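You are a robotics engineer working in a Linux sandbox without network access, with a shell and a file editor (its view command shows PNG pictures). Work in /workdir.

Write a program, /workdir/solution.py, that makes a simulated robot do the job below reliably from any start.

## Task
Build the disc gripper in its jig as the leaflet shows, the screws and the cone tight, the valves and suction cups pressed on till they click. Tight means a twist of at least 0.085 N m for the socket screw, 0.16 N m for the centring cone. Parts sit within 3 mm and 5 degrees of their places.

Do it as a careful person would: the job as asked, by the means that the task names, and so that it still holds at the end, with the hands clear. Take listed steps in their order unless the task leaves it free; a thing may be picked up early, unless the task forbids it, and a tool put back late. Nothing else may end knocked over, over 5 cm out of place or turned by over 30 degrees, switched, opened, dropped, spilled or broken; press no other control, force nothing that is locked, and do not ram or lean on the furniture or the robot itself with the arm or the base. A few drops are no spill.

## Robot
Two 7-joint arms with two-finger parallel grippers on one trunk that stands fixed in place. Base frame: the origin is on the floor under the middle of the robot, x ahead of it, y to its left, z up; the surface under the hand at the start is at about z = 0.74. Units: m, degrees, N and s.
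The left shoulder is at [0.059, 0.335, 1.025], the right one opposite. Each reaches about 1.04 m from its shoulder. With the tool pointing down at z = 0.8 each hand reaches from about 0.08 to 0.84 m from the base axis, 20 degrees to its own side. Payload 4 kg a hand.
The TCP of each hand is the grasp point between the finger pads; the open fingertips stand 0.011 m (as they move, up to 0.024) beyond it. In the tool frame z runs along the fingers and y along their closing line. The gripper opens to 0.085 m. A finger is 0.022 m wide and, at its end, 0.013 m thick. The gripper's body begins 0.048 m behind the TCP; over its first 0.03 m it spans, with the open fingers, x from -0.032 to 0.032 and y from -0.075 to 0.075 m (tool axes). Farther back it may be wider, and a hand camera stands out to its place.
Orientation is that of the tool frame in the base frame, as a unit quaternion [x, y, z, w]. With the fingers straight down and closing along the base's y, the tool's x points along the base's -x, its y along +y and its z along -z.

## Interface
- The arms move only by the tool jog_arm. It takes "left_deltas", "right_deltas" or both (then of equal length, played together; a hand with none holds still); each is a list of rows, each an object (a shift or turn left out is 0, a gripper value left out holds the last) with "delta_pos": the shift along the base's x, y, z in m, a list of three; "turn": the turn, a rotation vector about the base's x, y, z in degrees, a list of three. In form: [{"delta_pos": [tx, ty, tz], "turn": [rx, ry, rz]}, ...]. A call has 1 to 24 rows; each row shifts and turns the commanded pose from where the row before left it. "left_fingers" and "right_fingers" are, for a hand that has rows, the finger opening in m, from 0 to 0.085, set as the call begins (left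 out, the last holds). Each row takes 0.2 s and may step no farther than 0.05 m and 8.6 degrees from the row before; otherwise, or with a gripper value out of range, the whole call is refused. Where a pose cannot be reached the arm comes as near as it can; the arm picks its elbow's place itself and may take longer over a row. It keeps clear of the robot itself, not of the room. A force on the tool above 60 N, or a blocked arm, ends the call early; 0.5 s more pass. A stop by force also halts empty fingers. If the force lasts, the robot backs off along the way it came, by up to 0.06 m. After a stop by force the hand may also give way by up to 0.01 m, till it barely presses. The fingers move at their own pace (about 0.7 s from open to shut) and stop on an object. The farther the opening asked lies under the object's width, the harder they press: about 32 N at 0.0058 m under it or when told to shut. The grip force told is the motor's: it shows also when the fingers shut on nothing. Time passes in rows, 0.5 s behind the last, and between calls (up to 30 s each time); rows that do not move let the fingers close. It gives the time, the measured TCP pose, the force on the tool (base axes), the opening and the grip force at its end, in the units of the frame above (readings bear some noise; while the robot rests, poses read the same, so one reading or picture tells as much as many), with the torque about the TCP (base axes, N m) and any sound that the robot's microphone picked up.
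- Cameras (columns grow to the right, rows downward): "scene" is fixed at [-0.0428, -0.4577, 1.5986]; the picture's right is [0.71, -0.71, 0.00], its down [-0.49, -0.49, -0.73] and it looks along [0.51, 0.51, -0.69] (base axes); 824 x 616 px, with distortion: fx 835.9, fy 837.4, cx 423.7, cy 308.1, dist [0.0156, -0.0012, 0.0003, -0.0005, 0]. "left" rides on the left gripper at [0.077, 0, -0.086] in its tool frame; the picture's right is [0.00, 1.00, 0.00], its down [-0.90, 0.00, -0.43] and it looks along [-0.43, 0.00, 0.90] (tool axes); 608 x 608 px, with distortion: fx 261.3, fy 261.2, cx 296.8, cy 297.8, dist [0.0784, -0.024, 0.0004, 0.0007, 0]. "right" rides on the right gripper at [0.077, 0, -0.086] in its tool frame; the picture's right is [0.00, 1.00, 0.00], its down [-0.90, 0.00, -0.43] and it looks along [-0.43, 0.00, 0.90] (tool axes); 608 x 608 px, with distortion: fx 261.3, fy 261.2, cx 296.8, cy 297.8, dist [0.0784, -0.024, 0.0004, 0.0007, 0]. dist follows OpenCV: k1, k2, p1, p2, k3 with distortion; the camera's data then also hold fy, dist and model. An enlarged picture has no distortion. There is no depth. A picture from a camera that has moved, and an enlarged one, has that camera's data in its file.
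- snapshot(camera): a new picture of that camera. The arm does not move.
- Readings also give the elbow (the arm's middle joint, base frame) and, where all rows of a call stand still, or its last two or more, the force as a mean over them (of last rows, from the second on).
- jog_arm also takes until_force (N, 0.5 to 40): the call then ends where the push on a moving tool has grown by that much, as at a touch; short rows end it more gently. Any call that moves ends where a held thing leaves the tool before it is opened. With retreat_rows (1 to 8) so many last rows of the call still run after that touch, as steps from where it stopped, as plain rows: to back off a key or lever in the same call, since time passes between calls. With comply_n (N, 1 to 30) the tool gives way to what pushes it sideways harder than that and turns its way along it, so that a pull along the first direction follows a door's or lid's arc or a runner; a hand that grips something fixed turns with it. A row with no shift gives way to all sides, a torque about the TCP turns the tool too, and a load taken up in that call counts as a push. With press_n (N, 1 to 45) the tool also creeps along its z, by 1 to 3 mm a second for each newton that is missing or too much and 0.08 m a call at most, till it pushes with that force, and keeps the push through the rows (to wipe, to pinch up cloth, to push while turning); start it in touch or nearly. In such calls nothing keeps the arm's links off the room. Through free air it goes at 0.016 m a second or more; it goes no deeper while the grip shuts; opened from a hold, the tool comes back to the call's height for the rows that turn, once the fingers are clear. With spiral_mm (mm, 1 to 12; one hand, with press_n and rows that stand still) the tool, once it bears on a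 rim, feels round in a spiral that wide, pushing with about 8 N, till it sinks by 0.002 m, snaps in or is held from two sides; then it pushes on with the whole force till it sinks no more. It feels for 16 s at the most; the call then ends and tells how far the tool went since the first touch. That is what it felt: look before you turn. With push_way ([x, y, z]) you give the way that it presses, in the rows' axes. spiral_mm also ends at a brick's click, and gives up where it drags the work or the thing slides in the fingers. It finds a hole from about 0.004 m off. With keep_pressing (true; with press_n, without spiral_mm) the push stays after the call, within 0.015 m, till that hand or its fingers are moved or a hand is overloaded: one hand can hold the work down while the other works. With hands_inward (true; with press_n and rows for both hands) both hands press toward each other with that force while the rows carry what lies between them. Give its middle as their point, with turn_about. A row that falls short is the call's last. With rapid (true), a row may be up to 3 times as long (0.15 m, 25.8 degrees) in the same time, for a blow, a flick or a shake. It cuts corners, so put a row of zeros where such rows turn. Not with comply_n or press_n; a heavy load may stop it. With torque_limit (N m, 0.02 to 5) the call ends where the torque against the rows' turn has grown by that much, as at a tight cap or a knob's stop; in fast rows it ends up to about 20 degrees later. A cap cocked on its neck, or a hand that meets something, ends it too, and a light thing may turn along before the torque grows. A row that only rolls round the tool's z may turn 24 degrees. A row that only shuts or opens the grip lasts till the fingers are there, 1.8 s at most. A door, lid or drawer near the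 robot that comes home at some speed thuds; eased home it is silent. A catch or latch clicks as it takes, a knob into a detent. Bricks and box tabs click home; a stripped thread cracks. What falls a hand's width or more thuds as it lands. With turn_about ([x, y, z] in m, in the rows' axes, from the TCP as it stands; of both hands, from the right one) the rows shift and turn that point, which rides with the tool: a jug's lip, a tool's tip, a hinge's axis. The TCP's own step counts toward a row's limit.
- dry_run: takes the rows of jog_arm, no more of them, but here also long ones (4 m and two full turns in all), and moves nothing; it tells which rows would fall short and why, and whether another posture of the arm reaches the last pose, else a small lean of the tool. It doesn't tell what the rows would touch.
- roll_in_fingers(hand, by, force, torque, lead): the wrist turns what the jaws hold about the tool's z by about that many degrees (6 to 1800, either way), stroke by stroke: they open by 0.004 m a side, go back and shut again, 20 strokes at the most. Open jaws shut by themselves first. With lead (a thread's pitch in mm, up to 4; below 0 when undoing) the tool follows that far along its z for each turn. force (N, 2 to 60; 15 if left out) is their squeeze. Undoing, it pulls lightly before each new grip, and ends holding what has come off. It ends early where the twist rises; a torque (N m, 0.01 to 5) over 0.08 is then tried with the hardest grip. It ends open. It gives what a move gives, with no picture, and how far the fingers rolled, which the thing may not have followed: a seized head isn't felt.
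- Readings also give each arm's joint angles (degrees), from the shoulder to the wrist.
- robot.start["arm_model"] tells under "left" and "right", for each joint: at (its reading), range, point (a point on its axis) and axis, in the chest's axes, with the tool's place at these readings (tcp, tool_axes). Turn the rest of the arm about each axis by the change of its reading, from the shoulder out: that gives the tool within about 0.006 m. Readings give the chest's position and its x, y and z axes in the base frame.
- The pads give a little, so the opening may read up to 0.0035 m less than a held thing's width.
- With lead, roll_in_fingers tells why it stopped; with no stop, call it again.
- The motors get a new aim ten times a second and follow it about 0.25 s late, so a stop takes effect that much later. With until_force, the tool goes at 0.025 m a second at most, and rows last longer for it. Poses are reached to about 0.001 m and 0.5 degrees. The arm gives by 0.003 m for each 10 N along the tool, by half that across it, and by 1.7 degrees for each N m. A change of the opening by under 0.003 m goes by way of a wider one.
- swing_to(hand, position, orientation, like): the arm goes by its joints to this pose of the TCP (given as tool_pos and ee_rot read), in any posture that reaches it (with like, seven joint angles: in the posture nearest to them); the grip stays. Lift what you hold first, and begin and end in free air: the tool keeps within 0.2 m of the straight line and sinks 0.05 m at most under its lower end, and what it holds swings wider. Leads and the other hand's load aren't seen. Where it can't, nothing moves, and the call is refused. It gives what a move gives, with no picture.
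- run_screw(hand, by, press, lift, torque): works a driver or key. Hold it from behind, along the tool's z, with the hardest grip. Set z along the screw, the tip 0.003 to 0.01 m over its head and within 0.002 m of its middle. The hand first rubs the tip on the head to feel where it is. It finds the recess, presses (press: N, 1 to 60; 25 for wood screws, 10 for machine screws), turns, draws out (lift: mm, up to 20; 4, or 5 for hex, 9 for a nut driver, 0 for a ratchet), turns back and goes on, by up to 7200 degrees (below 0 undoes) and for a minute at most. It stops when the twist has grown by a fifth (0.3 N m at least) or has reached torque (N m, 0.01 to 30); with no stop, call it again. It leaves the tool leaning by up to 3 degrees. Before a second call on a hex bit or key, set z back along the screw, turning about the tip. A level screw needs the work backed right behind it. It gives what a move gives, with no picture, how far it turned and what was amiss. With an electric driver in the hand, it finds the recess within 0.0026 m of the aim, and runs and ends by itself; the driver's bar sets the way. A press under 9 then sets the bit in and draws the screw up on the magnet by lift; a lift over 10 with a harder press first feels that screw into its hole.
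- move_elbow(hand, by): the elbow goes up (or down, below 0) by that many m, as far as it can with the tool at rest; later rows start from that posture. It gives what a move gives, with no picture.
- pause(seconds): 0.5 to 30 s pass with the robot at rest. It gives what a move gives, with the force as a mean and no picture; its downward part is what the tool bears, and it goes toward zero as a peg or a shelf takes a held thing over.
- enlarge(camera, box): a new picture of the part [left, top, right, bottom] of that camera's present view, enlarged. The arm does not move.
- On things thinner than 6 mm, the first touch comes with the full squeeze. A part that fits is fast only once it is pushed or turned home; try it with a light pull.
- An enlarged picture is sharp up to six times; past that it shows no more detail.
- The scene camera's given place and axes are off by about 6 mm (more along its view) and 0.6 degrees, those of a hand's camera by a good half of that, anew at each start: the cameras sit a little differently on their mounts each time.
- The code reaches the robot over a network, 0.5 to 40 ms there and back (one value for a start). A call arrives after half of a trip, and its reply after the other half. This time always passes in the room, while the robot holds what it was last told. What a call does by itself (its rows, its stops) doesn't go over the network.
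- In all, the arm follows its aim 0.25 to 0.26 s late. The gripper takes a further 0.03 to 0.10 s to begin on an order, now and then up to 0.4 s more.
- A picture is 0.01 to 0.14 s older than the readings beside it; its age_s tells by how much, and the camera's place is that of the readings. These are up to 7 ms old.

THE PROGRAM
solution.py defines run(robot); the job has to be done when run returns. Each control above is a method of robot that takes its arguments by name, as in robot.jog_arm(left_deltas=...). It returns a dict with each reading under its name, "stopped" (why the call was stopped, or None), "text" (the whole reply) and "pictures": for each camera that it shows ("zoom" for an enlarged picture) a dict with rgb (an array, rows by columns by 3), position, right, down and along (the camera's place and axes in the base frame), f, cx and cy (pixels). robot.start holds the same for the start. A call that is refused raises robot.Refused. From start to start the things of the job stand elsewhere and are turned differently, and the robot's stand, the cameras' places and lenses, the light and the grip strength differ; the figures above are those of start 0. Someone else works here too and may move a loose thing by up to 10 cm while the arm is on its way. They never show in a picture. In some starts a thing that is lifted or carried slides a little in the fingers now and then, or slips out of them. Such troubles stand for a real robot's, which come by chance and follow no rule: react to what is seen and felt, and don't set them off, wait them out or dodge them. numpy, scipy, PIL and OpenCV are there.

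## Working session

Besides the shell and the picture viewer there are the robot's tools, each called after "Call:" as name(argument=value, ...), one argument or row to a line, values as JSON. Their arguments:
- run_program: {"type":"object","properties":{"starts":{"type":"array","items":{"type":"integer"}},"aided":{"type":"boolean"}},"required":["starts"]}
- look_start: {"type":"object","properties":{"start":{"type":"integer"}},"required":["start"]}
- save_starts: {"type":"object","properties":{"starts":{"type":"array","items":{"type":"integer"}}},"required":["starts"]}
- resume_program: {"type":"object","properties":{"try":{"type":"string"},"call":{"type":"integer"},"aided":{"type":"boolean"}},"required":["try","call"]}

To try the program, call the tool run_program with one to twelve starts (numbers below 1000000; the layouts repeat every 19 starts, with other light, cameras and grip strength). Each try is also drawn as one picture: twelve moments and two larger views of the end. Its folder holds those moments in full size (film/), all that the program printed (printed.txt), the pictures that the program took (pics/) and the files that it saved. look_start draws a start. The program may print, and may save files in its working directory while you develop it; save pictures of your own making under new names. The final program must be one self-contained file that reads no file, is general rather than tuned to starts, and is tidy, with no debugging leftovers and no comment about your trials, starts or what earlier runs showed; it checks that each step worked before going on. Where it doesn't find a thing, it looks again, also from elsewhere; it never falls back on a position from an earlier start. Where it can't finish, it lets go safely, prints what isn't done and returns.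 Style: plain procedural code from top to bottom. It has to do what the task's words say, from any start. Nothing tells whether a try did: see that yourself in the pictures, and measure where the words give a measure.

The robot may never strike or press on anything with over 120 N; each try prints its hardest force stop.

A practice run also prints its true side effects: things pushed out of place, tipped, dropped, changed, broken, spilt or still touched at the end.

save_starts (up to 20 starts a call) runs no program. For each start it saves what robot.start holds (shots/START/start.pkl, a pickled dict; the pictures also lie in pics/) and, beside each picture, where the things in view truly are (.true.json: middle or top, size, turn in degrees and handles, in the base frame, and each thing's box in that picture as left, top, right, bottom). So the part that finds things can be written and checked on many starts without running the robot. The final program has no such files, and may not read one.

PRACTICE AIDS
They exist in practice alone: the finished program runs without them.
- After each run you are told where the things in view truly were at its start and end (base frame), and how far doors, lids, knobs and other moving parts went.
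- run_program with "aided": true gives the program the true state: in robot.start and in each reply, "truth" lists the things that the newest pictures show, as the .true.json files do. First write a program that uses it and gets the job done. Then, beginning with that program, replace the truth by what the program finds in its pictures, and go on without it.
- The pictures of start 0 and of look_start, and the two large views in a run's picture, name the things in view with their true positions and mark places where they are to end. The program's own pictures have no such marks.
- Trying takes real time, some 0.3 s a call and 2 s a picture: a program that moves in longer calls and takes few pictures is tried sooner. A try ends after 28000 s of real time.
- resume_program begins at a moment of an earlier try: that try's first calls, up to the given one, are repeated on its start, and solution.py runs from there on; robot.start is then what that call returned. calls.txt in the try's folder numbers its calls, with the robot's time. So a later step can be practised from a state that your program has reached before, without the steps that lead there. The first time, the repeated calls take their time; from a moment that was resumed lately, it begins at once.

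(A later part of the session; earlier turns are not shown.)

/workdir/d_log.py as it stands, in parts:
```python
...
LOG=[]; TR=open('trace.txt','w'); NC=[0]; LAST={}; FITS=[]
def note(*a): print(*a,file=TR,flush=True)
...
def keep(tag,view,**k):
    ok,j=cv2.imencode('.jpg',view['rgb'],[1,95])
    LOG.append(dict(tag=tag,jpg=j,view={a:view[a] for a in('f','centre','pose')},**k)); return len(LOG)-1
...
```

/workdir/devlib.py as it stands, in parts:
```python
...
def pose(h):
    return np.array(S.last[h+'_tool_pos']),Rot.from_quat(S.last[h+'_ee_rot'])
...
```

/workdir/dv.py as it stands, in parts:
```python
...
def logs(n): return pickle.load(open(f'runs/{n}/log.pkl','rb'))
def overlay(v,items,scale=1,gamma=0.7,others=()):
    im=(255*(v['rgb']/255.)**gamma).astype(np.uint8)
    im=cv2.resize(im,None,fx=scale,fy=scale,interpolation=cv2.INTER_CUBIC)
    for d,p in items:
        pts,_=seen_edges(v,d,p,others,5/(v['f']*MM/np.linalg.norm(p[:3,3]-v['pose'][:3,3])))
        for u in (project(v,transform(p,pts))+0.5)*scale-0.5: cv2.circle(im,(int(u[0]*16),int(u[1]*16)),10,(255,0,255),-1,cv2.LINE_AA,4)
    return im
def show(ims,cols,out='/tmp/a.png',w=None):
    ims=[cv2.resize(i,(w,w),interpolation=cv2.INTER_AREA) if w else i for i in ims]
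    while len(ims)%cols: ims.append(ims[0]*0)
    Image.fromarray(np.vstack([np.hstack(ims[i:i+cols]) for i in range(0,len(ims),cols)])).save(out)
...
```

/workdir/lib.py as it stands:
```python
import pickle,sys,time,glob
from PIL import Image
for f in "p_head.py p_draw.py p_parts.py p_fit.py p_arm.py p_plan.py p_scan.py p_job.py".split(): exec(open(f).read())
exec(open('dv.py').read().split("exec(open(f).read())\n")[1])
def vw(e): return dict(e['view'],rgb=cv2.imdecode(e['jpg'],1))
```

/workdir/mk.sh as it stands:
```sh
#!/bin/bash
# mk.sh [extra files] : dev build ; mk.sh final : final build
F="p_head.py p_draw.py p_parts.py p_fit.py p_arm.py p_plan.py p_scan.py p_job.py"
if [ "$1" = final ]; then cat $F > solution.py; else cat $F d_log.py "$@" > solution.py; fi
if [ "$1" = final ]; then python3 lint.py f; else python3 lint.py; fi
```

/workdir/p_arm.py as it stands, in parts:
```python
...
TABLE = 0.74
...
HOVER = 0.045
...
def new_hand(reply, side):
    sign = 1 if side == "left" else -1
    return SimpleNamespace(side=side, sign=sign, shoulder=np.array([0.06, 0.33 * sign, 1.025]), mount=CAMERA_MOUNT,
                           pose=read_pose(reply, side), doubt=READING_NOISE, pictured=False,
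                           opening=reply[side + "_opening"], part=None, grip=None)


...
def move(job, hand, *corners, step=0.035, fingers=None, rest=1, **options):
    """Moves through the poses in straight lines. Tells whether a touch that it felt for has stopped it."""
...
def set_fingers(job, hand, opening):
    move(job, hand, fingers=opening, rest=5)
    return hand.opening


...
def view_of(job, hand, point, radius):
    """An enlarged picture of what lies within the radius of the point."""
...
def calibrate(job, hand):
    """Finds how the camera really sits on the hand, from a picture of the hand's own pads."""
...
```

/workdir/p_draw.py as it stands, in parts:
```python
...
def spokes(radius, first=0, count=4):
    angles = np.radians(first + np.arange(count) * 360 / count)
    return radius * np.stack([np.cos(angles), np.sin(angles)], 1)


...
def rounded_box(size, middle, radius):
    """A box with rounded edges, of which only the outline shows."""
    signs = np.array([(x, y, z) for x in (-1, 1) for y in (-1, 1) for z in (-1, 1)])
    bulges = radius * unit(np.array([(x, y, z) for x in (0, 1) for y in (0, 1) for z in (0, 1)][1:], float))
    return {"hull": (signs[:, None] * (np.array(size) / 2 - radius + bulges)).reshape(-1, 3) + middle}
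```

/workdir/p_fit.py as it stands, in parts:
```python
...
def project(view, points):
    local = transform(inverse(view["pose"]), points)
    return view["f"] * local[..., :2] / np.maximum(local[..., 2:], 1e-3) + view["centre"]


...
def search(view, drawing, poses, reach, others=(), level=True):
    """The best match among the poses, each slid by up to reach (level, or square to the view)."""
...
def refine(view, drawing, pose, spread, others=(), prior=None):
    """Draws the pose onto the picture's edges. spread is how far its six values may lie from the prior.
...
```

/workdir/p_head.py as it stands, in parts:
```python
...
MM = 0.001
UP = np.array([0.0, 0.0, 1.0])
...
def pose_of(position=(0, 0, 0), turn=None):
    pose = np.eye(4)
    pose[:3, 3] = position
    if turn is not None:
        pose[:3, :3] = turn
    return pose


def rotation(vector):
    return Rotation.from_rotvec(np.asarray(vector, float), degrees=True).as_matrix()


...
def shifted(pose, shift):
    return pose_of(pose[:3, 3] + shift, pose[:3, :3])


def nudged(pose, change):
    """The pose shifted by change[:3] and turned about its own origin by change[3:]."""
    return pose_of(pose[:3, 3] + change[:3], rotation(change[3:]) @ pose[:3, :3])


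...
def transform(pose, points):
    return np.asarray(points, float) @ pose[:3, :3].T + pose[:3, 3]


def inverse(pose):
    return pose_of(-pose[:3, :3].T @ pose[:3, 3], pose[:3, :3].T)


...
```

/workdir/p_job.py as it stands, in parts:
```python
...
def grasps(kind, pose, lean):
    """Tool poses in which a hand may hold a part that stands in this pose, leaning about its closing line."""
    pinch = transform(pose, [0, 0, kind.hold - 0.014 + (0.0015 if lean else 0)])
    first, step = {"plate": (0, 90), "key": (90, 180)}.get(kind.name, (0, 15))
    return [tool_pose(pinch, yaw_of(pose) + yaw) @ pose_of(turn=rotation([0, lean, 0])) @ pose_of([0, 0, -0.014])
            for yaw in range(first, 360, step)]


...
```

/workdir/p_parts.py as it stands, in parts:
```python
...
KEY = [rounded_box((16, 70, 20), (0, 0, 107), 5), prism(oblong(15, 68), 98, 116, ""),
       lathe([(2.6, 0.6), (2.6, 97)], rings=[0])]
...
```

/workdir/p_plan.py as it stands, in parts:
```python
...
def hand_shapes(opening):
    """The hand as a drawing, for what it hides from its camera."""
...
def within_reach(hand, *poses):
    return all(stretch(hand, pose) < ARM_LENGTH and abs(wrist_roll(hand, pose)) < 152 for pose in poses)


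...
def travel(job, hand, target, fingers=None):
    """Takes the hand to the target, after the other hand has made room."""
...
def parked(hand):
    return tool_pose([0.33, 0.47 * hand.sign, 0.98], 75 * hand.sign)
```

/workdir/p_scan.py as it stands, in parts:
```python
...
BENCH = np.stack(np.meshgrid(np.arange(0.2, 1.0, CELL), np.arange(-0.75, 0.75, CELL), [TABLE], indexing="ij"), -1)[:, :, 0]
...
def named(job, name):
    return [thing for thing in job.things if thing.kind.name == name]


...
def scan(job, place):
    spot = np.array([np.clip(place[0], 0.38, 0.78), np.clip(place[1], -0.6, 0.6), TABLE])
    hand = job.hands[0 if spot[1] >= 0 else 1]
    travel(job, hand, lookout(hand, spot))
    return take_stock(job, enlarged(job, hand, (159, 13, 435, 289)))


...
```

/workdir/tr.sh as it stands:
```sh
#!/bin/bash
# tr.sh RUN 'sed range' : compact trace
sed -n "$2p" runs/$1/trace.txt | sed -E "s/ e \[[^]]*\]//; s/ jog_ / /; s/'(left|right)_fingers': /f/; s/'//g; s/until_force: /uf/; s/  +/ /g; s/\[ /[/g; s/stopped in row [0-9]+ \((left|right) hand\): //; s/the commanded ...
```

Call:
run_program(
  starts=[44,42],
)

```text
start 44: the program ran to its end; ended at 121 s after 82 calls; force stops 0; side effects: none; picture: runs/026_start44/film.png
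truly, at the start (base frame, m): wrist block middle [0.392, 0.127, 0.765], turned -81.0 degrees; cross plate middle [0.536, 0.253, 0.759], turned 117.0 degrees; coil spring middle [0.581, 0.095, 0.751], turned -134.0 degrees; coil spring middle [0.444, -0.174, 0.751], turned -148.0 degrees; coil spring middle [0.516, -0.412, 0.751], turned 97.0 degrees; coil spring middle [0.534, -0.366, 0.751], turned -72.0 degrees; socket screw middle [0.588, -0.17, 0.775], turned -90.0 degrees; socket screw middle [0.588, -0.21, 0.775], turned -90.0 degrees; centring cone middle [0.39, 0.276, 0.764], turned 115.0 degrees; red air valve middle [0.375, 0.362, 0.752], turned -93.0 degrees; red air valve middle [0.379, 0.217, 0.752], turned 74.0 degrees; red air valve middle [0.35, 0.459, 0.752], turned -18.0 degrees; red air valve middle [0.531, 0.107, 0.752], turned -101.0 degrees; suction cup middle [0.536, -0.08, 0.751], turned -60.0 degrees; suction cup middle [0.47, -0.097, 0.751], turned -168.0 degrees; suction cup middle [0.617, 0.041, 0.751], turned -39.0 degrees
truly, at the end (base frame, m): wrist block middle [0.392, 0.127, 0.765], turned -81.0 degrees; cross plate middle [0.536, 0.253, 0.759], turned 117.0 degrees; coil spring middle [0.581, 0.095, 0.751], turned -134.0 degrees; coil spring middle [0.444, -0.174, 0.751], turned -148.0 degrees; coil spring middle [0.516, -0.412, 0.751], turned 97.0 degrees; coil spring middle [0.534, -0.366, 0.751], turned -72.0 degrees; socket screw middle [0.588, -0.17, 0.775], turned -90.0 degrees; socket screw middle [0.588, -0.21, 0.775], turned -90.0 degrees; centring cone middle [0.39, 0.276, 0.764], turned 115.0 degrees; red air valve middle [0.375, 0.362, 0.752], turned -93.0 degrees; red air valve middle [0.379, 0.217, 0.752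], turned 74.0 degrees; red air valve middle [0.35, 0.459, 0.752], turned -18.0 degrees; red air valve middle [0.531, 0.107, 0.752], turned -101.0 degrees; suction cup middle [0.536, -0.08, 0.751], turned -60.0 degrees; suction cup middle [0.47, -0.097, 0.751], turned -168.0 degrees; suction cup middle [0.617, 0.041, 0.751], turned -39.0 degrees

start 42: the program ran to its end; ended at 123 s after 82 calls; force stops 0; side effects: none; picture: runs/026_start42/film.png
truly, at the start (base frame, m): wrist block middle [0.411, 0.078, 0.765], turned -28.0 degrees; cross plate middle [0.623, 0.282, 0.759], turned -56.0 degrees; coil spring middle [0.681, -0.062, 0.751], turned -60.0 degrees; coil spring middle [0.476, -0.1, 0.751], turned 105.0 degrees; coil spring middle [0.442, -0.216, 0.751], turned 129.0 degrees; coil spring middle [0.435, -0.14, 0.751], turned -48.0 degrees; socket screw middle [0.638, -0.12, 0.775], turned -90.0 degrees; socket screw middle [0.638, -0.16, 0.775], turned -90.0 degrees; centring cone middle [0.693, 0.039, 0.764], turned 132.0 degrees; red air valve middle [0.474, 0.321, 0.752], turned -25.0 degrees; red air valve middle [0.6, 0.415, 0.752], turned 132.0 degrees; red air valve middle [0.416, 0.254, 0.752], turned 92.0 degrees; red air valve middle [0.582, 0.152, 0.752], turned 89.0 degrees; suction cup middle [0.701, -0.208, 0.751], turned 1.0 degrees; suction cup middle [0.527, -0.234, 0.751], turned 34.0 degrees; suction cup middle [0.386, -0.185, 0.751], turned -137.0 degrees
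truly, at the end (base frame, m): wrist block middle [0.411, 0.078, 0.765], turned -28.0 degrees; cross plate middle [0.623, 0.282, 0.759], turned -56.0 degrees; coil spring middle [0.681, -0.062, 0.751], turned -60.0 degrees; coil spring middle [0.476, -0.1, 0.751], turned 105.0 degrees; coil spring middle [0.442, -0.216, 0.751], turned 129.0 degrees; coil spring middle [0.435, -0.14, 0.751], turned -48.0 degrees; socket screw middle [0.638, -0.12, 0.775], turned -90.0 degrees; socket screw middle [0.638, -0.16, 0.775], turned -90.0 degrees; centring cone middle [0.693, 0.039, 0.764], turned 132.0 degrees; red air valve middle [0.474, 0.321, 0.752], turned -25.0 degrees; red air valve middle [0.6, 0.415, 0.752], turned 132.0 degrees; red air valve middle [0.416, 0.254, 0.752], turned 92.0 degrees; red air valve middle [0.582, 0.152, 0.752], turned 89.0 degrees; suction cup middle [0.701, -0.208, 0.751], turned 1.0 degrees; suction cup middle [0.527, -0.234, 0.751], turned 34.0 degrees; suction cup middle [0.386, -0.185, 0.751], turned -137.0 degrees
```

```bash
cd /workdir && grep -h "^key" runs/026_start4*/trace.txt; python3 - <<'E'
exec(open('lib.py').read())
ims=[]
for e in logs('026_start44'):
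    if e['tag']=='h':
        v=vw(e); ims.append(overlay(v,[(KEY,e['pose'])],others=[(hand_shapes(e['opening']-MM),np.eye(4))],gamma=1))
show(ims,4,w=400)
E
```

```text
key 0 0 2 [ -1.79   0.07 100.69]
key 8 0 4 [ -0.05   0.   109.  ]
key 16 5 6 [ -9.39   0.   116.59]
key 24 -5 8 [  9.98  -0.   124.57]
key 30 0 10 [  0.     0.01 131.  ]
key 30 -8 12 [ 16.86   0.02 129.82]
key 33 6 14 [-13.98  -0.07 132.46]
key 0 -10 16 [ 17.     0.07 100.5 ]
key 0 0 2 [ -0.85  -0.43 101.51]
key 8 0 4 [ -0.65  -0.13 109.67]
key 16 5 6 [ -8.6    0.17 116.16]
key 24 -5 8 [ 10.43  -0.37 124.87]
key 30 0 10 [  0.48  -1.03 130.12]
key 30 -8 12 [ 16.08   0.54 129.55]
key 33 6 14 [-11.74   1.23 133.47]
key 0 -10 16 [15.14  0.54 99.82]
```

View /tmp/a.png

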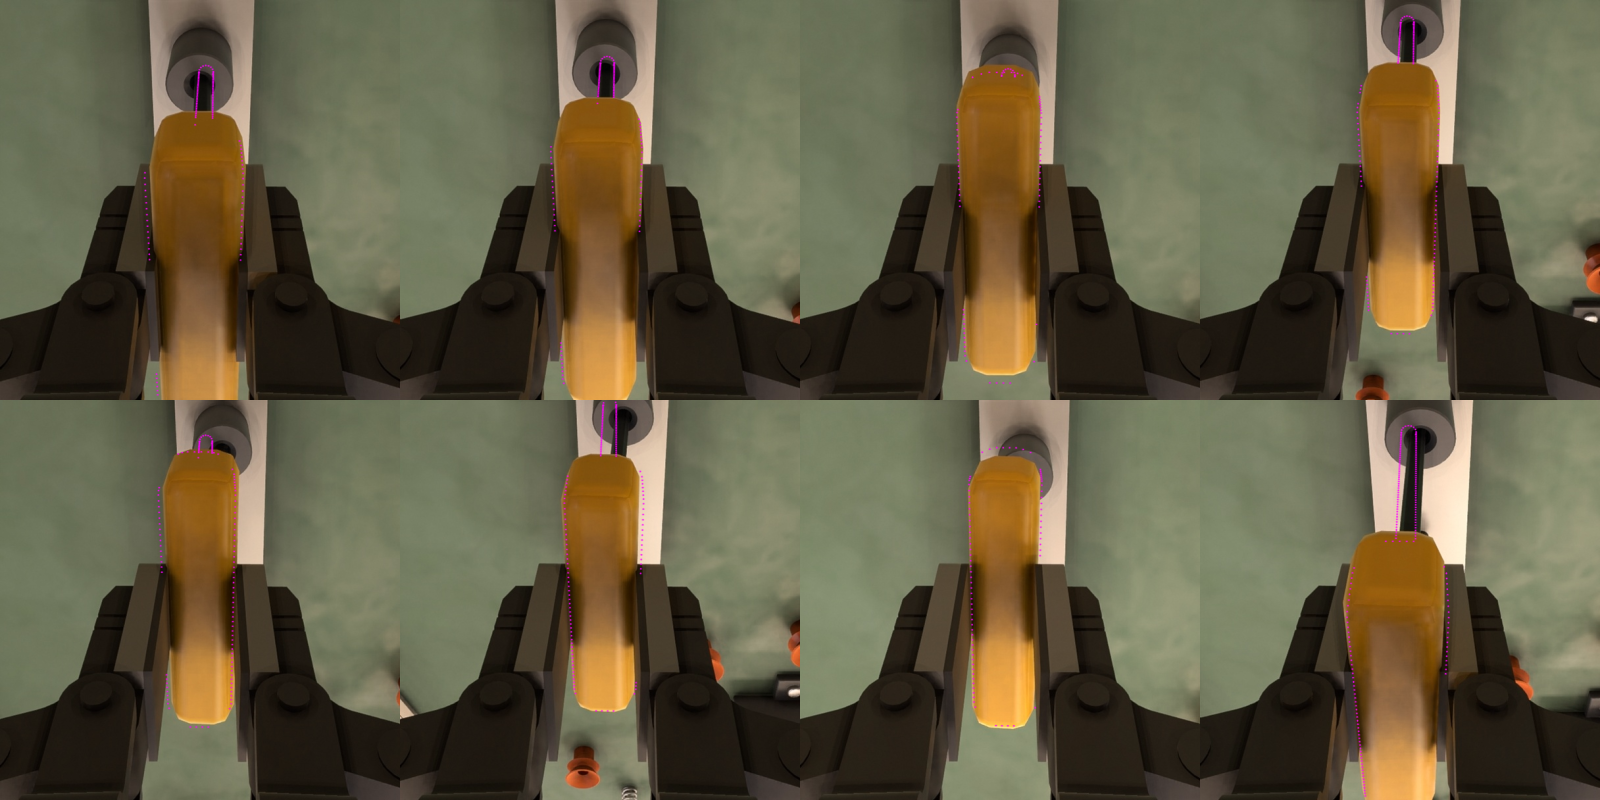

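```bash
cd /workdir && cat > t8.py <<'E'
exec(open('lib.py').read())
def fit(v,opening,g0,D):
    others=[(hand_shapes(opening-MM),np.eye(4))]
    guesses=[pose_of([0,0,z*MM],rotation([0,a,0]))@pose_of([0,0,0.107],g0) for z in range(-8,32,3) for a in range(-12,13,4)]
    g=search(v,D,guesses,0.004,others,level=False)
    pivot=pose_of([0,0,.107])
    return refine(v,D,g,[0.004,0.002,0.003,1.5,3,.5],others)
ims=[]
for r in ('026_start44','026_start42'):
  for e in logs(r):
    if e['tag']=='h':
        v=vw(e); t=time.time(); R=np.round(e['pose'][:3,:3]); g,s=fit(v,e['opening'],R,KEY)
        print(e['pose'][:3,3]*1e3,g[:3,3]*1e3,'handle',transform(e['pose'],[0,0,.107])*1e3,transform(g,[0,0,.107])*1e3,round(s,2),round(time.time()-t,1))
        ims.append(overlay(v,[(KEY,g)],others=[(hand_shapes(e['opening']-MM),np.eye(4))],gamma=1))
show(ims[8:],4,w=400)
E
python3 t8.py
```

```text
[ -0.85  -0.43 101.51] [-11.15  -1.17 126.9 ] handle [-0.78 -0.36 -5.49] [ 4.05 -1.43 20.98] 0.36 9.6
[ -0.65  -0.13 109.67] [-17.62  -0.27 109.5 ] handle [-0.75 -0.24  2.67] [-2.38  0.25  3.59] 0.75 10.0
[ -8.6    0.17 116.16] [-14.02   0.14 118.59] handle [ 0.75 -0.02  9.57] [ 0.81  0.1  12.63] 0.93 10.8
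[ 10.43  -0.37 124.87] [-10.79  -0.35 134.33] handle [ 0.84 -0.34 18.3 ] [-3.06 -0.14 27.61] 0.35 12.1
[  0.48  -1.03 130.12] [ -6.79   0.11 133.22] handle [ 0.49 -0.76 23.12] [-0.6   0.02 26.4 ] 0.75 11.3
[ 16.08   0.54 129.55] [ -8.09   0.05 133.  ] handle [ 1.29  0.67 23.58] [-0.16  0.15 26.29] 0.51 10.2
[-11.74   1.23 133.47] [-12.66   0.77 133.78] handle [-0.7   0.8  27.04] [-1.85  0.37 27.33] 0.69 10.7
[15.14  0.54 99.82] [ 5.64  1.75 98.34] handle [-3.37  0.49 -5.57] [-0.45  1.15 -8.49] 0.43 13.3
[ -1.79   0.07 100.69] [-17.55   0.07 125.45] handle [-1.77 -0.09 -6.31] [-2.75  0.18 19.48] 0.44 10.3
[ -0.05   0.   109.  ] [-17.66  -0.38 117.51] handle [ 0.01 -0.    2.  ] [-3.19 -0.39 11.49] 0.24 10.3
[ -9.39   0.   116.59] [-24.84  -0.54 121.25] handle [ 0.01 -0.   10.  ] [-4.14 -0.41 16.27] 0.42 8.1
[  9.98  -0.   124.57] [-23.07  -0.1  127.73] handle [ 0.71  0.   17.97] [-1.15  0.4  23.  ] 0.37 10.0
[  0.     0.01 131.  ] [ -6.84   0.28 133.36] handle [-0. -0. 24.] [ 0.57  0.19 26.62] 0.75 8.1
[ 16.86   0.02 129.82] [  6.04   2.11 133.51] handle [ 1.94 -0.   23.86] [-0.09  0.49 26.7 ] 0.61 9.3
[-13.98  -0.07 132.46] [-13.46   0.15 133.54] handle [-2.85 -0.18 26.04] [-1.35  0.11 27.23] 0.83 7.6
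[ 17.     0.07 100.5 ] [ -2.17   0.76 102.32] handle [-1.61 -0.04 -4.87] [-2.2   0.23 -4.67] 0.72 8.4
```

```bash
cd /workdir && cat > t8.py <<'E'
exec(open('lib.py').read())
def yellow(rgb):
    rgb=rgb.astype(np.float32)
    y=(rgb[...,:2].min(2)-rgb[...,2])/(rgb.sum(2)+30)
    return np.repeat((np.clip(y/0.2,0,1)*255).astype(np.uint8)[...,None],3,2)
def fit(v,opening,g0,D):
    guesses=[pose_of([0,0,z*MM],rotation([0,a,0]))@pose_of([0,0,0.107],g0) for z in range(-8,32,2) for a in range(-15,16,3)]
    g=search(v,D,guesses,0.004,level=False)
    g=g@pose_of([0,0,.107]); D=[{'hull':D[0]['hull']-[0,0,107]}]
    g,s=refine(v,D,g,[0.004,0.002,0.003,1.,3,2]); g,s=refine(v,D,g,[0.004,0.002,0.003,1.,3,2])
    return g@pose_of([0,0,-.107]),s
ims=[]; D=[rounded_box(eval(sys.argv[1]), (0, 0, 107), float(sys.argv[2]))]
for r in ('026_start44','026_start42'):
  for e in logs(r):
    if e['tag']=='h':
        v=vw(e); v['rgb']=yellow(v['rgb']); t=time.time(); R=np.round(e['pose'][:3,:3]); g,s=fit(v,e['opening'],R,D)
        print(e['pose'][:3,3]*1e3,(g[:3,3]-e['pose'][:3,3])*1e3,'handle',(transform(g,[0,0,.107])-transform(e['pose'],[0,0,.107]))*1e3,round(s,2),round(time.time()-t,1))
        ims.append(overlay(v,[(D,g)],gamma=1))
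show(ims[:8],4,w=400)
E
python3 t8.py 16,70,20 5
```

```text
[ -0.85  -0.43 101.51] [-2.26  1.56  1.76] handle [-0.11  0.47  1.78] 0.84 2.2
[ -0.65  -0.13 109.67] [-9.24 -0.38  3.83] handle [-2.61  0.24  4.03] 0.71 2.7
[ -8.6    0.17 116.16] [-3.14  0.76  2.39] handle [0.34 0.2  2.75] 0.79 3.1
[ 10.43  -0.37 124.87] [-0.29  0.68  3.73] handle [-1.75  0.4   3.87] 0.79 3.2
[  0.48  -1.03 130.12] [-5.41  2.08  3.19] handle [-0.98  0.94  3.28] 0.75 2.9
[ 16.08   0.54 129.55] [-5.62  2.4   3.59] handle [-2.06 -0.33  3.19] 0.78 2.8
[-11.74   1.23 133.47] [-4.3   0.12  2.41] handle [-3.12 -0.29  2.55] 0.76 3.0
[15.14  0.54 99.82] [9.15 0.26 0.06] handle [ 2.03 -0.77  1.57] 0.68 2.8
[ -1.79   0.07 100.69] [-3.8   0.06 24.83] handle [-1.19  0.29 24.86] 0.52 2.4
[ -0.05   0.   109.  ] [5.4  0.22 2.88] handle [0.02 0.27 3.01] 0.64 2.5
[ -9.39   0.   116.59] [0.84 0.27 3.22] handle [-3.15  0.08  2.94] 0.76 2.5
[  9.98  -0.   124.57] [0.58 1.53 4.87] handle [-1.51  0.23  5.08] 0.79 2.6
[  0.     0.01 131.  ] [4.13 2.9  3.91] handle [-0.33  0.3   4.03] 0.79 2.8
[ 16.86   0.02 129.82] [2.19 2.07 1.59] handle [-1.82  0.22  2.25] 0.73 3.6
[-13.98  -0.07 132.46] [ 2.2  -0.39  3.7 ] handle [0.69 0.37 3.56] 0.63 2.8
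[ 17.     0.07 100.5 ] [1.71 3.01 0.01] handle [ 0.79 -0.14  0.23] 0.79 2.3
```

View /tmp/a.png

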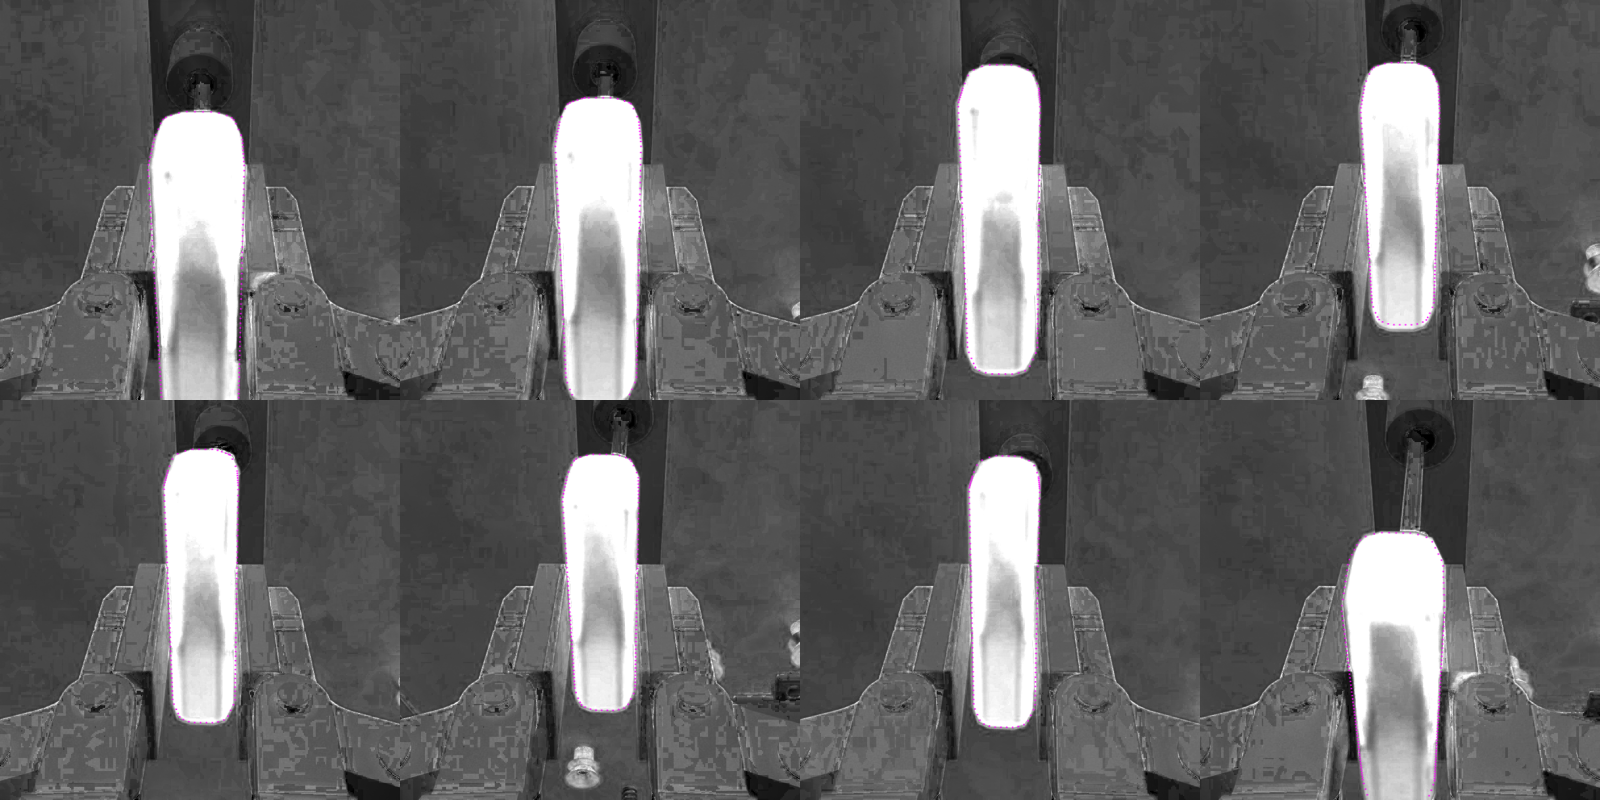

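```bash
cd /workdir && cat > t8.py <<'E'
exec(open('lib.py').read())
from scipy.optimize import least_squares
WAYS=spokes(1.0,0,36)
def outline(rgb):
    rgb=cv2.GaussianBlur(rgb.astype(np.float32),(0,0),1.5)
    y=(rgb[...,:2].min(2)-rgb[...,2])/(rgb.sum(2)+30)
    labels,_=ndimage.label(ndimage.binary_opening(y>0.15,iterations=3))
    px=np.argwhere(labels==np.bincount(labels.ravel())[1:].argmax()+1)[:,::-1]
    d=px@WAYS.T; return d.max(0),(px[d.argmax(0)][:,1]<604)
data=[]
for r in ('026_start44','026_start42'):
  for e in logs(r):
    if e['tag']=='h':
        v=vw(e); data.append((v,*outline(v['rgb']),e['pose']))
def res(p,v,reach,ok,R,H):
    g=nudged(pose_of([0,0,0],R),p*[MM,MM,MM,1,1,1])
    return np.r_[((project(v,transform(g,H))@WAYS.T).max(0)-reach)[ok],p/[3,.5,30,1,10,1]]
def fit(d,dims):
    H=rounded_box(dims[:3],(0,0,0),dims[3])['hull']*MM; R=np.round(d[3][:3,:3])
    s=least_squares(res,np.zeros(6),args=(*d[:3],R,H),loss='soft_l1'); return nudged(pose_of([0,0,0],R),s.x*[MM,MM,MM,1,1,1]),s
def total(dims):
    o=[]
    for d in data:
        g,s=fit(d,dims); o+=[s.fun,(g[:3,3]-transform(d[3],[0,0,.107]))*1e3*3,(transform(g,[0,0,-.107])-d[3][:3,3])*1e3*[2,0,0]]
    return np.concatenate(o)
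dims=least_squares(total,[16,70,20,5],diff_step=1e-3,max_nfev=8).x; print(dims)
for d in data:
    g,s=fit(d,dims); print(d[3][:3,3]*1e3,(transform(g,[0,0,-.107])-d[3][:3,3])*1e3,(g[:3,3]-transform(d[3],[0,0,.107]))*1e3,np.std(s.fun).round(1))
E
python3 t8.py
```

```text
[15.38 73.98 11.86  5.44]
[ -0.85  -0.43 101.51] [0.41 0.07 1.99] [0.3  0.4  1.99] 1.3
[ -0.65  -0.13 109.67] [-5.63  0.25 -1.01] [-0.27  0.38 -0.88] 1.3
[ -8.6    0.17 116.16] [ 0.78 -0.77 -1.3 ] [ 1.4   0.11 -1.24] 1.3
[ 10.43  -0.37 124.87] [-0.86 -0.1  -1.84] [ 0.58  0.45 -1.95] 1.1
[  0.48  -1.03 130.12] [-2.38  0.64 -1.23] [ 0.62  1.17 -1.18] 1.4
[ 16.08   0.54 129.55] [-5.8  -0.77 -0.5 ] [-0.28 -0.33 -1.13] 1.1
[-11.74   1.23 133.47] [ 1.72 -0.96 -1.85] [-1.79 -0.15 -2.15] 1.2
[15.14  0.54 99.82] [12.    0.64  0.82] [ 3.65 -0.23  2.64] 3.3
[ -1.79   0.07 100.69] [-0.13  0.38 19.11] [-0.12  0.29 19.11] 1.2
[ -0.05   0.   109.  ] [ 2.04  0.18 -0.8 ] [ 1.48  0.1  -0.8 ] 1.3
[ -9.39   0.   116.59] [ 0.02  0.15 -1.19] [-1.73  0.06 -1.33] 1.2
[  9.98  -0.   124.57] [-1.26  0.02  1.73] [-0.19  0.16  1.64] 1.0
[  0.     0.01 131.  ] [0.19 0.28 0.41] [0.49 0.33 0.41] 1.2
[ 16.86   0.02 129.82] [-1.78  0.32 -1.99] [-0.2   0.23 -2.2 ] 1.1
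[-13.98  -0.07 132.46] [ 3.07  0.36 -1.33] [ 1.72  0.63 -1.46] 1.2
[ 17.     0.07 100.5 ] [ 9.32  2.9  -0.08] [2.79 0.73 1.31] 3.8
```

```bash
cd /workdir && n=$(grep -n "^key 0 0" runs/026_start42/trace.txt | cut -d: -f1); W=200 ./tr.sh 026_start42 "$((n-6)),$((n+12))" T;  python3 - <<'E'
exec(open('lib.py').read())
ims=[]
for e in logs('026_start42')[:5]:
    if e['tag'] in('h','m key'):
        v=vw(e); ims.append(overlay(v,[(KEY,e['pose'])],gamma=1))
show(ims,4,w=340)
E
```

```text
 scan 0 8.3 + [(rack, 638, -225), (key, 638, -225), (screw, 638, -160), (screw, 638, -120), (cup, 700, -208), (spring, 681, -62)] - [] cut 2
#9 26.3 r {f0.029} [636.6 -225.3 912.1] y-270 F [0.4, -0.2, -0.7] T [-0.02, 0.02, -0.02] o 0.0299 0.1 
 measure key 1 [-3.3 -2.5 4.1 0. 0. 0.1] [634.5 -224.5 765. ] 0.85 
#11 28.4 r [634.4 -226.3 865.7] y-270 F [-0.3, 0.0, 0.2] T [-0.04, -0.02, -0.01] o 0.0299 0.1 
#12 30.1 r {f0.0} [634.4 -226.3 865.7] y-270 F [0.7, 0.6, -0.2] T [0.0, -0.08, -0.03] o 0.0155 22.8 
#13 31.7 r [634.4 -226.3 890.7] y-270 F [-0.7, -1.0, 0.3] T [-0.01, 0.01, 0.03] o 0.0159 22.6 
key 0 0 2 [-1.79 0.07 100.69]
#15 33.6 r [636.9 -222.6 880.2] y-270 F [-1.7, -0.4, 22.1] T [0.06, 0.16, 0.03] o 0.0159 22.1 
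#16 36.2 r {f0.029} [636.8 -222.7 880.4] y-270 F [0.3, 0.3, 0.3] T [0.0, -0.01, 0.01] o 0.0289 0.0 
#17 37.1 r [631.9 -224.5 880.7] y-269 F [-0.2, 0.0, 0.1] T [0.03, -0.02, -0.02] o 0.0289 0.0 
#18 38.3 r [631.7 -225.3 920.3] y-269 F [0.7, -0.1, 0.4] T [0.04, 0.02, 0.01] o 0.0289 0.1 
#19 40.1 r {f0.029} [634.5 -224.5 911. ] y-270 F [0.2, -0.1, -0.5] T [-0.01, -0.01, -0.04] o 0.0289 0.1 
 measure key 3 [3.9 3. 1.3 0. -0. -0.1] [638.3 -220.7 765. ] 0.42 
#21 42.1 r [638.3 -220.7 874. ] y-270 F [-0.4, 0.2, 0.1] T [0.0, -0.05, -0.02] o 0.0289 0.1 
#22 43.8 r {f0.0} [638.3 -220.7 874. ] y-270 F [0.2, 0.2, 0.0] T [0.0, 0.03, 0.03] o 0.0159 23.0 
#23 45.4 r [638.3 -220.7 899. ] y-270 F [-1.7, 0.1, -0.7] T [0.05, 0.0, -0.01] o 0.0159 22.3 
key 8 0 4 [-0.05 0. 109. ]
#25 47.3 r [638.3 -220.7 874. ] y-270 F [0.4, 0.8, 0.5] T [0.03, -0.02, -0.01] o 0.0159 22.7 
#26 49.0 r {f0.029} [638.3 -220.7 874. ] y-270 F [0.8, 0.7, 0.0] T [0.01, 0.02, 0.0] o 0.0286 0.0 
```

View /tmp/a.png

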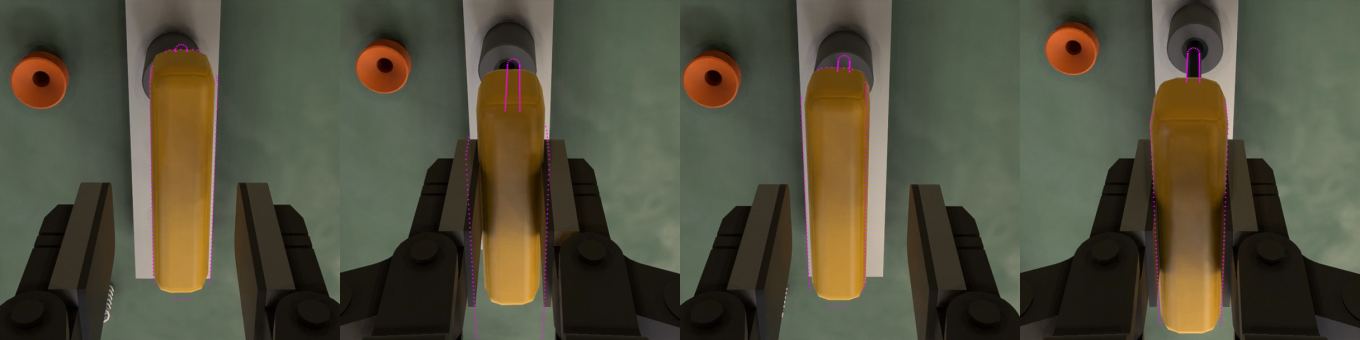

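```bash
cd /workdir && cat > x_slide.py <<'E'
def run(robot):
    job = SimpleNamespace(robot=robot, reply=robot.start, things=[], wall=np.zeros((0, 3)), ground=np.zeros(BENCH.shape[:2], bool), last_seen=np.array([0.55, 0, TABLE]), hands=[new_hand(robot.start, side) for side in ("left", "right")])
    try:
        for hand in job.hands:
            move(job, hand, parked(hand), fingers=0.03); calibrate(job, hand)
        for p in [(0.7,-0.25),(0.5,-0.25),(0.7,-0.1)]:
            if not named(job,'rack'): scan(job,p)
        key=named(job,'key')[0]; home=key.pose
        grasp0=[g for g in grasps(key.kind,key.pose,0) if within_reach(hand,g)][0]
        travel(job,hand,shifted(grasp0,UP*HOVER),0.029)
        for i,(dx,dy) in enumerate([(-3.3,-1.5),(0,0),(3.3,1.5),(-3.3,-1.5),(3.3,0),(-4,0),(0,0),(4,-2),(-4,2),(0,3),(-3,-3),(3,3),(0,0),(-3.3,-1.5)]):
            grasp=shifted(grasp0,np.array([dx,dy,0])*MM)
            move(job,hand,grasp,fingers=.032); set_fingers(job,hand,0); F0=job.reply['right_force'],job.reply['right_wrist_torque']
            s=move(job,hand,shifted(hand.pose,UP*.025),step=.012,**({'until_force':6} if i%2==0 else {}))
            F=job.reply['right_force']
            view=view_of(job,hand,transform(hand.pose,[0.002,0,0.005]),0.052); view['pose']=hand.mount
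            note('key',dx,dy,keep('h',view,pose=inverse(grasp)@home,kind='key',opening=hand.opening),F0,s,F,round(hand.pose[2,3]-grasp[2,3],4),hand.opening)
            move(job,hand,grasp,step=.006,until_force=10); set_fingers(job,hand,.032)
    finally: pickle.dump(LOG,open('log.pkl','wb'))
E
./mk.sh x_slide.py
```

```text
build ok
```

Call:
run_program(
  starts=[42,41],
)

```text
start 42: the program ran to its end; ended at 141 s after 93 calls; force stops 0; side effects: none; picture: runs/027_start42/film.png
truly, at the start (base frame, m): wrist block middle [0.411, 0.078, 0.765], turned -28.0 degrees; cross plate middle [0.623, 0.282, 0.759], turned -56.0 degrees; coil spring middle [0.681, -0.062, 0.751], turned -60.0 degrees; coil spring middle [0.476, -0.1, 0.751], turned 105.0 degrees; coil spring middle [0.442, -0.216, 0.751], turned 129.0 degrees; coil spring middle [0.435, -0.14, 0.751], turned -48.0 degrees; socket screw middle [0.638, -0.12, 0.775], turned -90.0 degrees; socket screw middle [0.638, -0.16, 0.775], turned -90.0 degrees; centring cone middle [0.693, 0.039, 0.764], turned 132.0 degrees; red air valve middle [0.474, 0.321, 0.752], turned -25.0 degrees; red air valve middle [0.6, 0.415, 0.752], turned 132.0 degrees; red air valve middle [0.416, 0.254, 0.752], turned 92.0 degrees; red air valve middle [0.582, 0.152, 0.752], turned 89.0 degrees; suction cup middle [0.701, -0.208, 0.751], turned 1.0 degrees; suction cup middle [0.527, -0.234, 0.751], turned 34.0 degrees; suction cup middle [0.386, -0.185, 0.751], turned -137.0 degrees
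truly, at the end (base frame, m): wrist block middle [0.411, 0.078, 0.765], turned -28.0 degrees; cross plate middle [0.623, 0.282, 0.759], turned -56.0 degrees; coil spring middle [0.681, -0.062, 0.751], turned -60.0 degrees; coil spring middle [0.476, -0.1, 0.751], turned 105.0 degrees; coil spring middle [0.442, -0.216, 0.751], turned 129.0 degrees; coil spring middle [0.435, -0.14, 0.751], turned -48.0 degrees; socket screw middle [0.638, -0.12, 0.775], turned -90.0 degrees; socket screw middle [0.638, -0.16, 0.775], turned -90.0 degrees; centring cone middle [0.693, 0.039, 0.764], turned 132.0 degrees; red air valve middle [0.474, 0.321, 0.752], turned -25.0 degrees; red air valve middle [0.6, 0.415, 0.752], turned 132.0 degrees; red air valve middle [0.416, 0.254, 0.752], turned 92.0 degrees; red air valve middle [0.582, 0.152, 0.752], turned 89.0 degrees; suction cup middle [0.701, -0.208, 0.751], turned 1.0 degrees; suction cup middle [0.527, -0.234, 0.751], turned 34.0 degrees; suction cup middle [0.386, -0.185, 0.751], turned -137.0 degrees

start 41: the program ran to its end; ended at 144 s after 93 calls; force stops 0; side effects: none; picture: runs/027_start41/film.png
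truly, at the start (base frame, m): wrist block middle [0.636, -0.101, 0.765], turned 17.0 degrees; cross plate middle [0.611, 0.221, 0.759], turned 91.0 degrees; coil spring middle [0.727, -0.108, 0.751], turned -129.0 degrees; coil spring middle [0.634, -0.19, 0.751], turned -137.0 degrees; coil spring middle [0.62, -0.282, 0.751], turned 90.0 degrees; coil spring middle [0.518, -0.47, 0.751], turned 159.0 degrees; socket screw middle [0.688, -0.27, 0.775], turned -90.0 degrees; socket screw middle [0.688, -0.31, 0.775], turned -90.0 degrees; centring cone middle [0.545, -0.16, 0.764], turned 80.0 degrees; red air valve middle [0.505, 0.233, 0.752], turned -22.0 degrees; red air valve middle [0.613, 0.121, 0.752], turned 45.0 degrees; red air valve middle [0.461, 0.174, 0.752], turned 143.0 degrees; red air valve middle [0.469, 0.013, 0.752], turned 133.0 degrees; suction cup middle [0.509, -0.404, 0.751], turned -101.0 degrees; suction cup middle [0.496, -0.237, 0.751], turned 41.0 degrees; suction cup middle [0.6, 0.024, 0.751], turned 81.0 degrees
truly, at the end (base frame, m): wrist block middle [0.636, -0.101, 0.765], turned 17.0 degrees; cross plate middle [0.611, 0.221, 0.759], turned 91.0 degrees; coil spring middle [0.727, -0.108, 0.751], turned -129.0 degrees; coil spring middle [0.634, -0.19, 0.751], turned -137.0 degrees; coil spring middle [0.62, -0.282, 0.751], turned 90.0 degrees; coil spring middle [0.518, -0.47, 0.751], turned 159.0 degrees; socket screw middle [0.688, -0.27, 0.775], turned -90.0 degrees; socket screw middle [0.688, -0.31, 0.775], turned -90.0 degrees; centring cone middle [0.545, -0.16, 0.764], turned 80.0 degrees; red air valve middle [0.505, 0.233, 0.752], turned -22.0 degrees; red air valve middle [0.613, 0.121, 0.752], turned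 45.0 degrees; red air valve middle [0.461, 0.174, 0.752], turned 143.0 degrees; red air valve middle [0.469, 0.013, 0.752], turned 133.0 degrees; suction cup middle [0.509, -0.404, 0.751], turned -101.0 degrees; suction cup middle [0.496, -0.237, 0.751], turned 41.0 degrees; suction cup middle [0.6, 0.024, 0.751], turned 81.0 degrees
```

```bash
cd /workdir && cat > t9.py <<'E'
exec(open('t8.py').read().split("data=[]")[0])
exec("def res"+open('t8.py').read().split("def res")[1].split("def total")[0])
for r in sys.argv[1:]:
  T=[l for l in open(f'runs/{r}/trace.txt') if l.startswith('key ')]
  for e,l in zip([e for e in logs(r) if e['tag']=='h'],T):
    v=vw(e); g,s=fit((v,*outline(v['rgb']),e['pose']),[15.6,72,16,5.3])
    print(l.strip(),transform(g,[0,0,-.107])*1e3,np.std(s.fun).round(1))
E
python3 t9.py 027_start42 027_start41
```

```text
key -3.3 -1.5 1 ([1.6, 0.0, 0.3], [0.0, -0.11, -0.01]) False [2.3, -1.0, -0.9] 0.0254 0.0156 [ -7.04   3.79 104.7 ] 7.3
key 0 0 2 ([2.5, 0.7, 0.3], [0.0, -0.1, -0.01]) False [0.8, -0.7, 0.1] 0.0244 0.0155 [ -2.76   3.66 103.28] 7.1
key 3.3 1.5 3 ([-1.7, -0.6, 1.6], [0.03, 0.12, 0.03]) False [-1.6, -1.5, -0.2] 0.025 0.0156 [ -5.76   6.94 103.88] 7.1
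key -3.3 -1.5 4 ([1.7, 1.0, 0.5], [-0.02, -0.1, -0.01]) False [1.8, -0.8, -0.9] 0.0227 0.0156 [ -9.11   4.33 102.69] 7.6
key 3.3 0 5 ([0.2, -0.3, 0.4], [0.01, -0.02, -0.01]) False [-0.6, -1.2, -0.6] 0.0249 0.0156 [ -3.14   4.76 103.77] 7.3
key -4 0 6 ([2.9, -0.2, -0.1], [0.01, -0.16, 0.0]) False [-0.1, 0.2, 0.0] 0.025 0.0156 [ -5.19   3.72 105.1 ] 6.7
key 0 0 7 ([1.1, -0.3, 0.0], [0.0, -0.04, 0.02]) False [-0.2, -0.7, -1.2] 0.0255 0.0157 [ -4.21   4.1  105.36] 6.8
key 4 -2 8 ([-1.3, 1.3, -0.4], [0.01, 0.11, -0.03]) False [-2.4, 0.8, -0.1] 0.025 0.0157 [ -4.13   3.6  101.54] 7.7
key -4 2 9 ([2.1, 0.5, -0.6], [0.06, -0.18, -0.01]) False [0.6, 1.3, -0.5] 0.025 0.0154 [ -5.87   4.99 104.73] 7.0
key 0 3 10 ([0.0, -0.1, 1.2], [0.04, -0.01, 0.0]) False [1.4, 0.1, -0.3] 0.025 0.0158 [ -4.38   9.48 105.03] 6.9
key -3 -3 11 ([1.3, 0.3, -0.2], [-0.01, -0.16, -0.04]) False [0.2, -2.2, -1.5] 0.025 0.0156 [ -8.5    4.14 103.  ] 7.6
key 3 3 12 ([-1.9, 0.3, 0.4], [0.02, 0.12, -0.01]) False [0.0, 0.8, -1.4] 0.025 0.0155 [ -1.26   6.49 104.18] 7.0
key 0 0 13 ([-0.3, -0.2, -0.2], [-0.02, -0.04, -0.02]) False [-0.7, -1.2, 0.3] 0.025 0.0156 [ -6.5    6.23 103.89] 7.4
key -3.3 -1.5 14 ([2.1, 0.2, 0.5], [0.01, -0.15, 0.0]) False [0.3, 0.3, -0.2] 0.0261 0.0154 [ -9.63   7.19 105.49] 7.0
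key -3.3 -1.5 1 ([1.9, 1.2, 0.7], [0.14, -0.06, -0.01]) False [0.7, 1.0, 0.0] 0.0254 0.0161 [ 29.35   0.96 106.21] 4.7
key 0 0 2 ([0.5, 0.8, 0.4], [-0.02, -0.01, 0.02]) False [0.4, 0.3, -0.6] 0.025 0.0154 [ 29.99  -0.71 105.82] 4.0
key 3.3 1.5 3 ([-0.4, -0.3, 0.1], [0.0, 0.03, 0.01]) False [0.2, -0.2, -1.2] 0.0254 0.0155 [ 33.62   0.82 105.27] 4.1
key -3.3 -1.5 4 ([2.3, 0.5, 0.6], [-0.01, -0.11, 0.01]) False [0.9, 0.8, -0.7] 0.025 0.0158 [ 30.35   0.11 105.35] 4.7
key 3.3 0 5 ([-1.9, 0.3, 0.9], [0.04, 0.04, -0.02]) False [0.4, 0.8, -0.9] 0.025 0.0156 [ 32.82   0.18 105.15] 4.0
key -4 0 6 ([2.4, 0.4, -0.7], [0.01, -0.12, -0.03]) False [0.6, -0.1, -0.8] 0.025 0.0159 [ 29.7   -0.32 105.17] 4.6
key 0 0 7 ([0.6, -0.4, 0.4], [-0.02, 0.0, 0.0]) False [0.4, -0.2, -0.9] 0.025 0.0158 [ 30.45   0.05 105.85] 4.2
key 4 -2 8 ([-0.8, -0.2, -0.8], [-0.03, 0.02, -0.02]) False [-2.4, 0.3, 0.2] 0.025 0.0159 [ 28.56   0.84 106.62] 4.3
key -4 2 9 ([0.0, -0.9, 0.5], [0.02, -0.08, 0.01]) False [1.3, -1.3, -0.6] 0.025 0.0157 [ 28.26  -0.02 106.44] 4.3
key 0 3 10 ([-0.3, 0.5, 0.6], [-0.03, 0.02, 0.02]) False [-0.1, 0.6, -0.6] 0.0257 0.0154 [ 30.66   0.27 106.11] 4.2
key -3 -3 11 ([0.0, -1.0, 0.2], [0.0, 0.0, 0.02]) False [0.4, -0.1, -0.7] 0.025 0.0156 [ 31.81   0.95 105.64] 4.8
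key 3 3 12 ([-1.3, -0.2, -1.0], [0.02, 0.04, -0.02]) False [-2.7, -1.0, -0.4] 0.0249 0.0157 [ 31.82   0.74 105.79] 4.2
key 0 0 13 ([-0.2, -0.1, 0.1], [0.03, -0.02, 0.04]) False [1.0, -0.4, -0.1] 0.025 0.0155 [ 29.75   0.32 106.09] 4.1
key -3.3 -1.5 14 ([0.1, 0.1, -0.2], [-0.02, -0.08, -0.03]) False [-0.5, 0.3, 0.1] 0.0248 0.0158 [ 31.86  -0.5  106.07] 4.6
```

```bash
cd /workdir && cat > t9.py <<'E'
exec(open('t8.py').read().split("data=[]")[0])
exec("def res"+open('t8.py').read().split("def res")[1].split("def total")[0])
ims=[]
for r in ('027_start42','027_start41'):
    e=[e for e in logs(r) if e['tag']=='h'][1]
    v=vw(e); g,s=fit((v,*outline(v['rgb']),e['pose']),[15.6,72,16,5.3])
    rgb=cv2.GaussianBlur(v['rgb'].astype(np.float32),(0,0),1.5); y=(rgb[...,:2].min(2)-rgb[...,2])/(rgb.sum(2)+30)
    ims+=[overlay(v,[(KEY,e['pose'])],gamma=1),np.repeat((np.clip(y/.3,0,1)*255).astype(np.uint8)[...,None],3,2)]; print(v['f'],v['centre'],y[::40,304].round(2))
show(ims,4,w=380)
E
python3 t9.py
```

```text
692.7 [315.2 126.7] [0.04 0.05 0.01 0.05 0.27 0.28 0.26 0.22 0.17 0.15 0.09 0.1  0.14 0.16 0.02 0.02]
657.7 [311.  139.9] [ 0.01  0.02 -0.01  0.05  0.28  0.25  0.27  0.24  0.19  0.14  0.09  0.11  0.15  0.16 -0.01 -0.01]
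```

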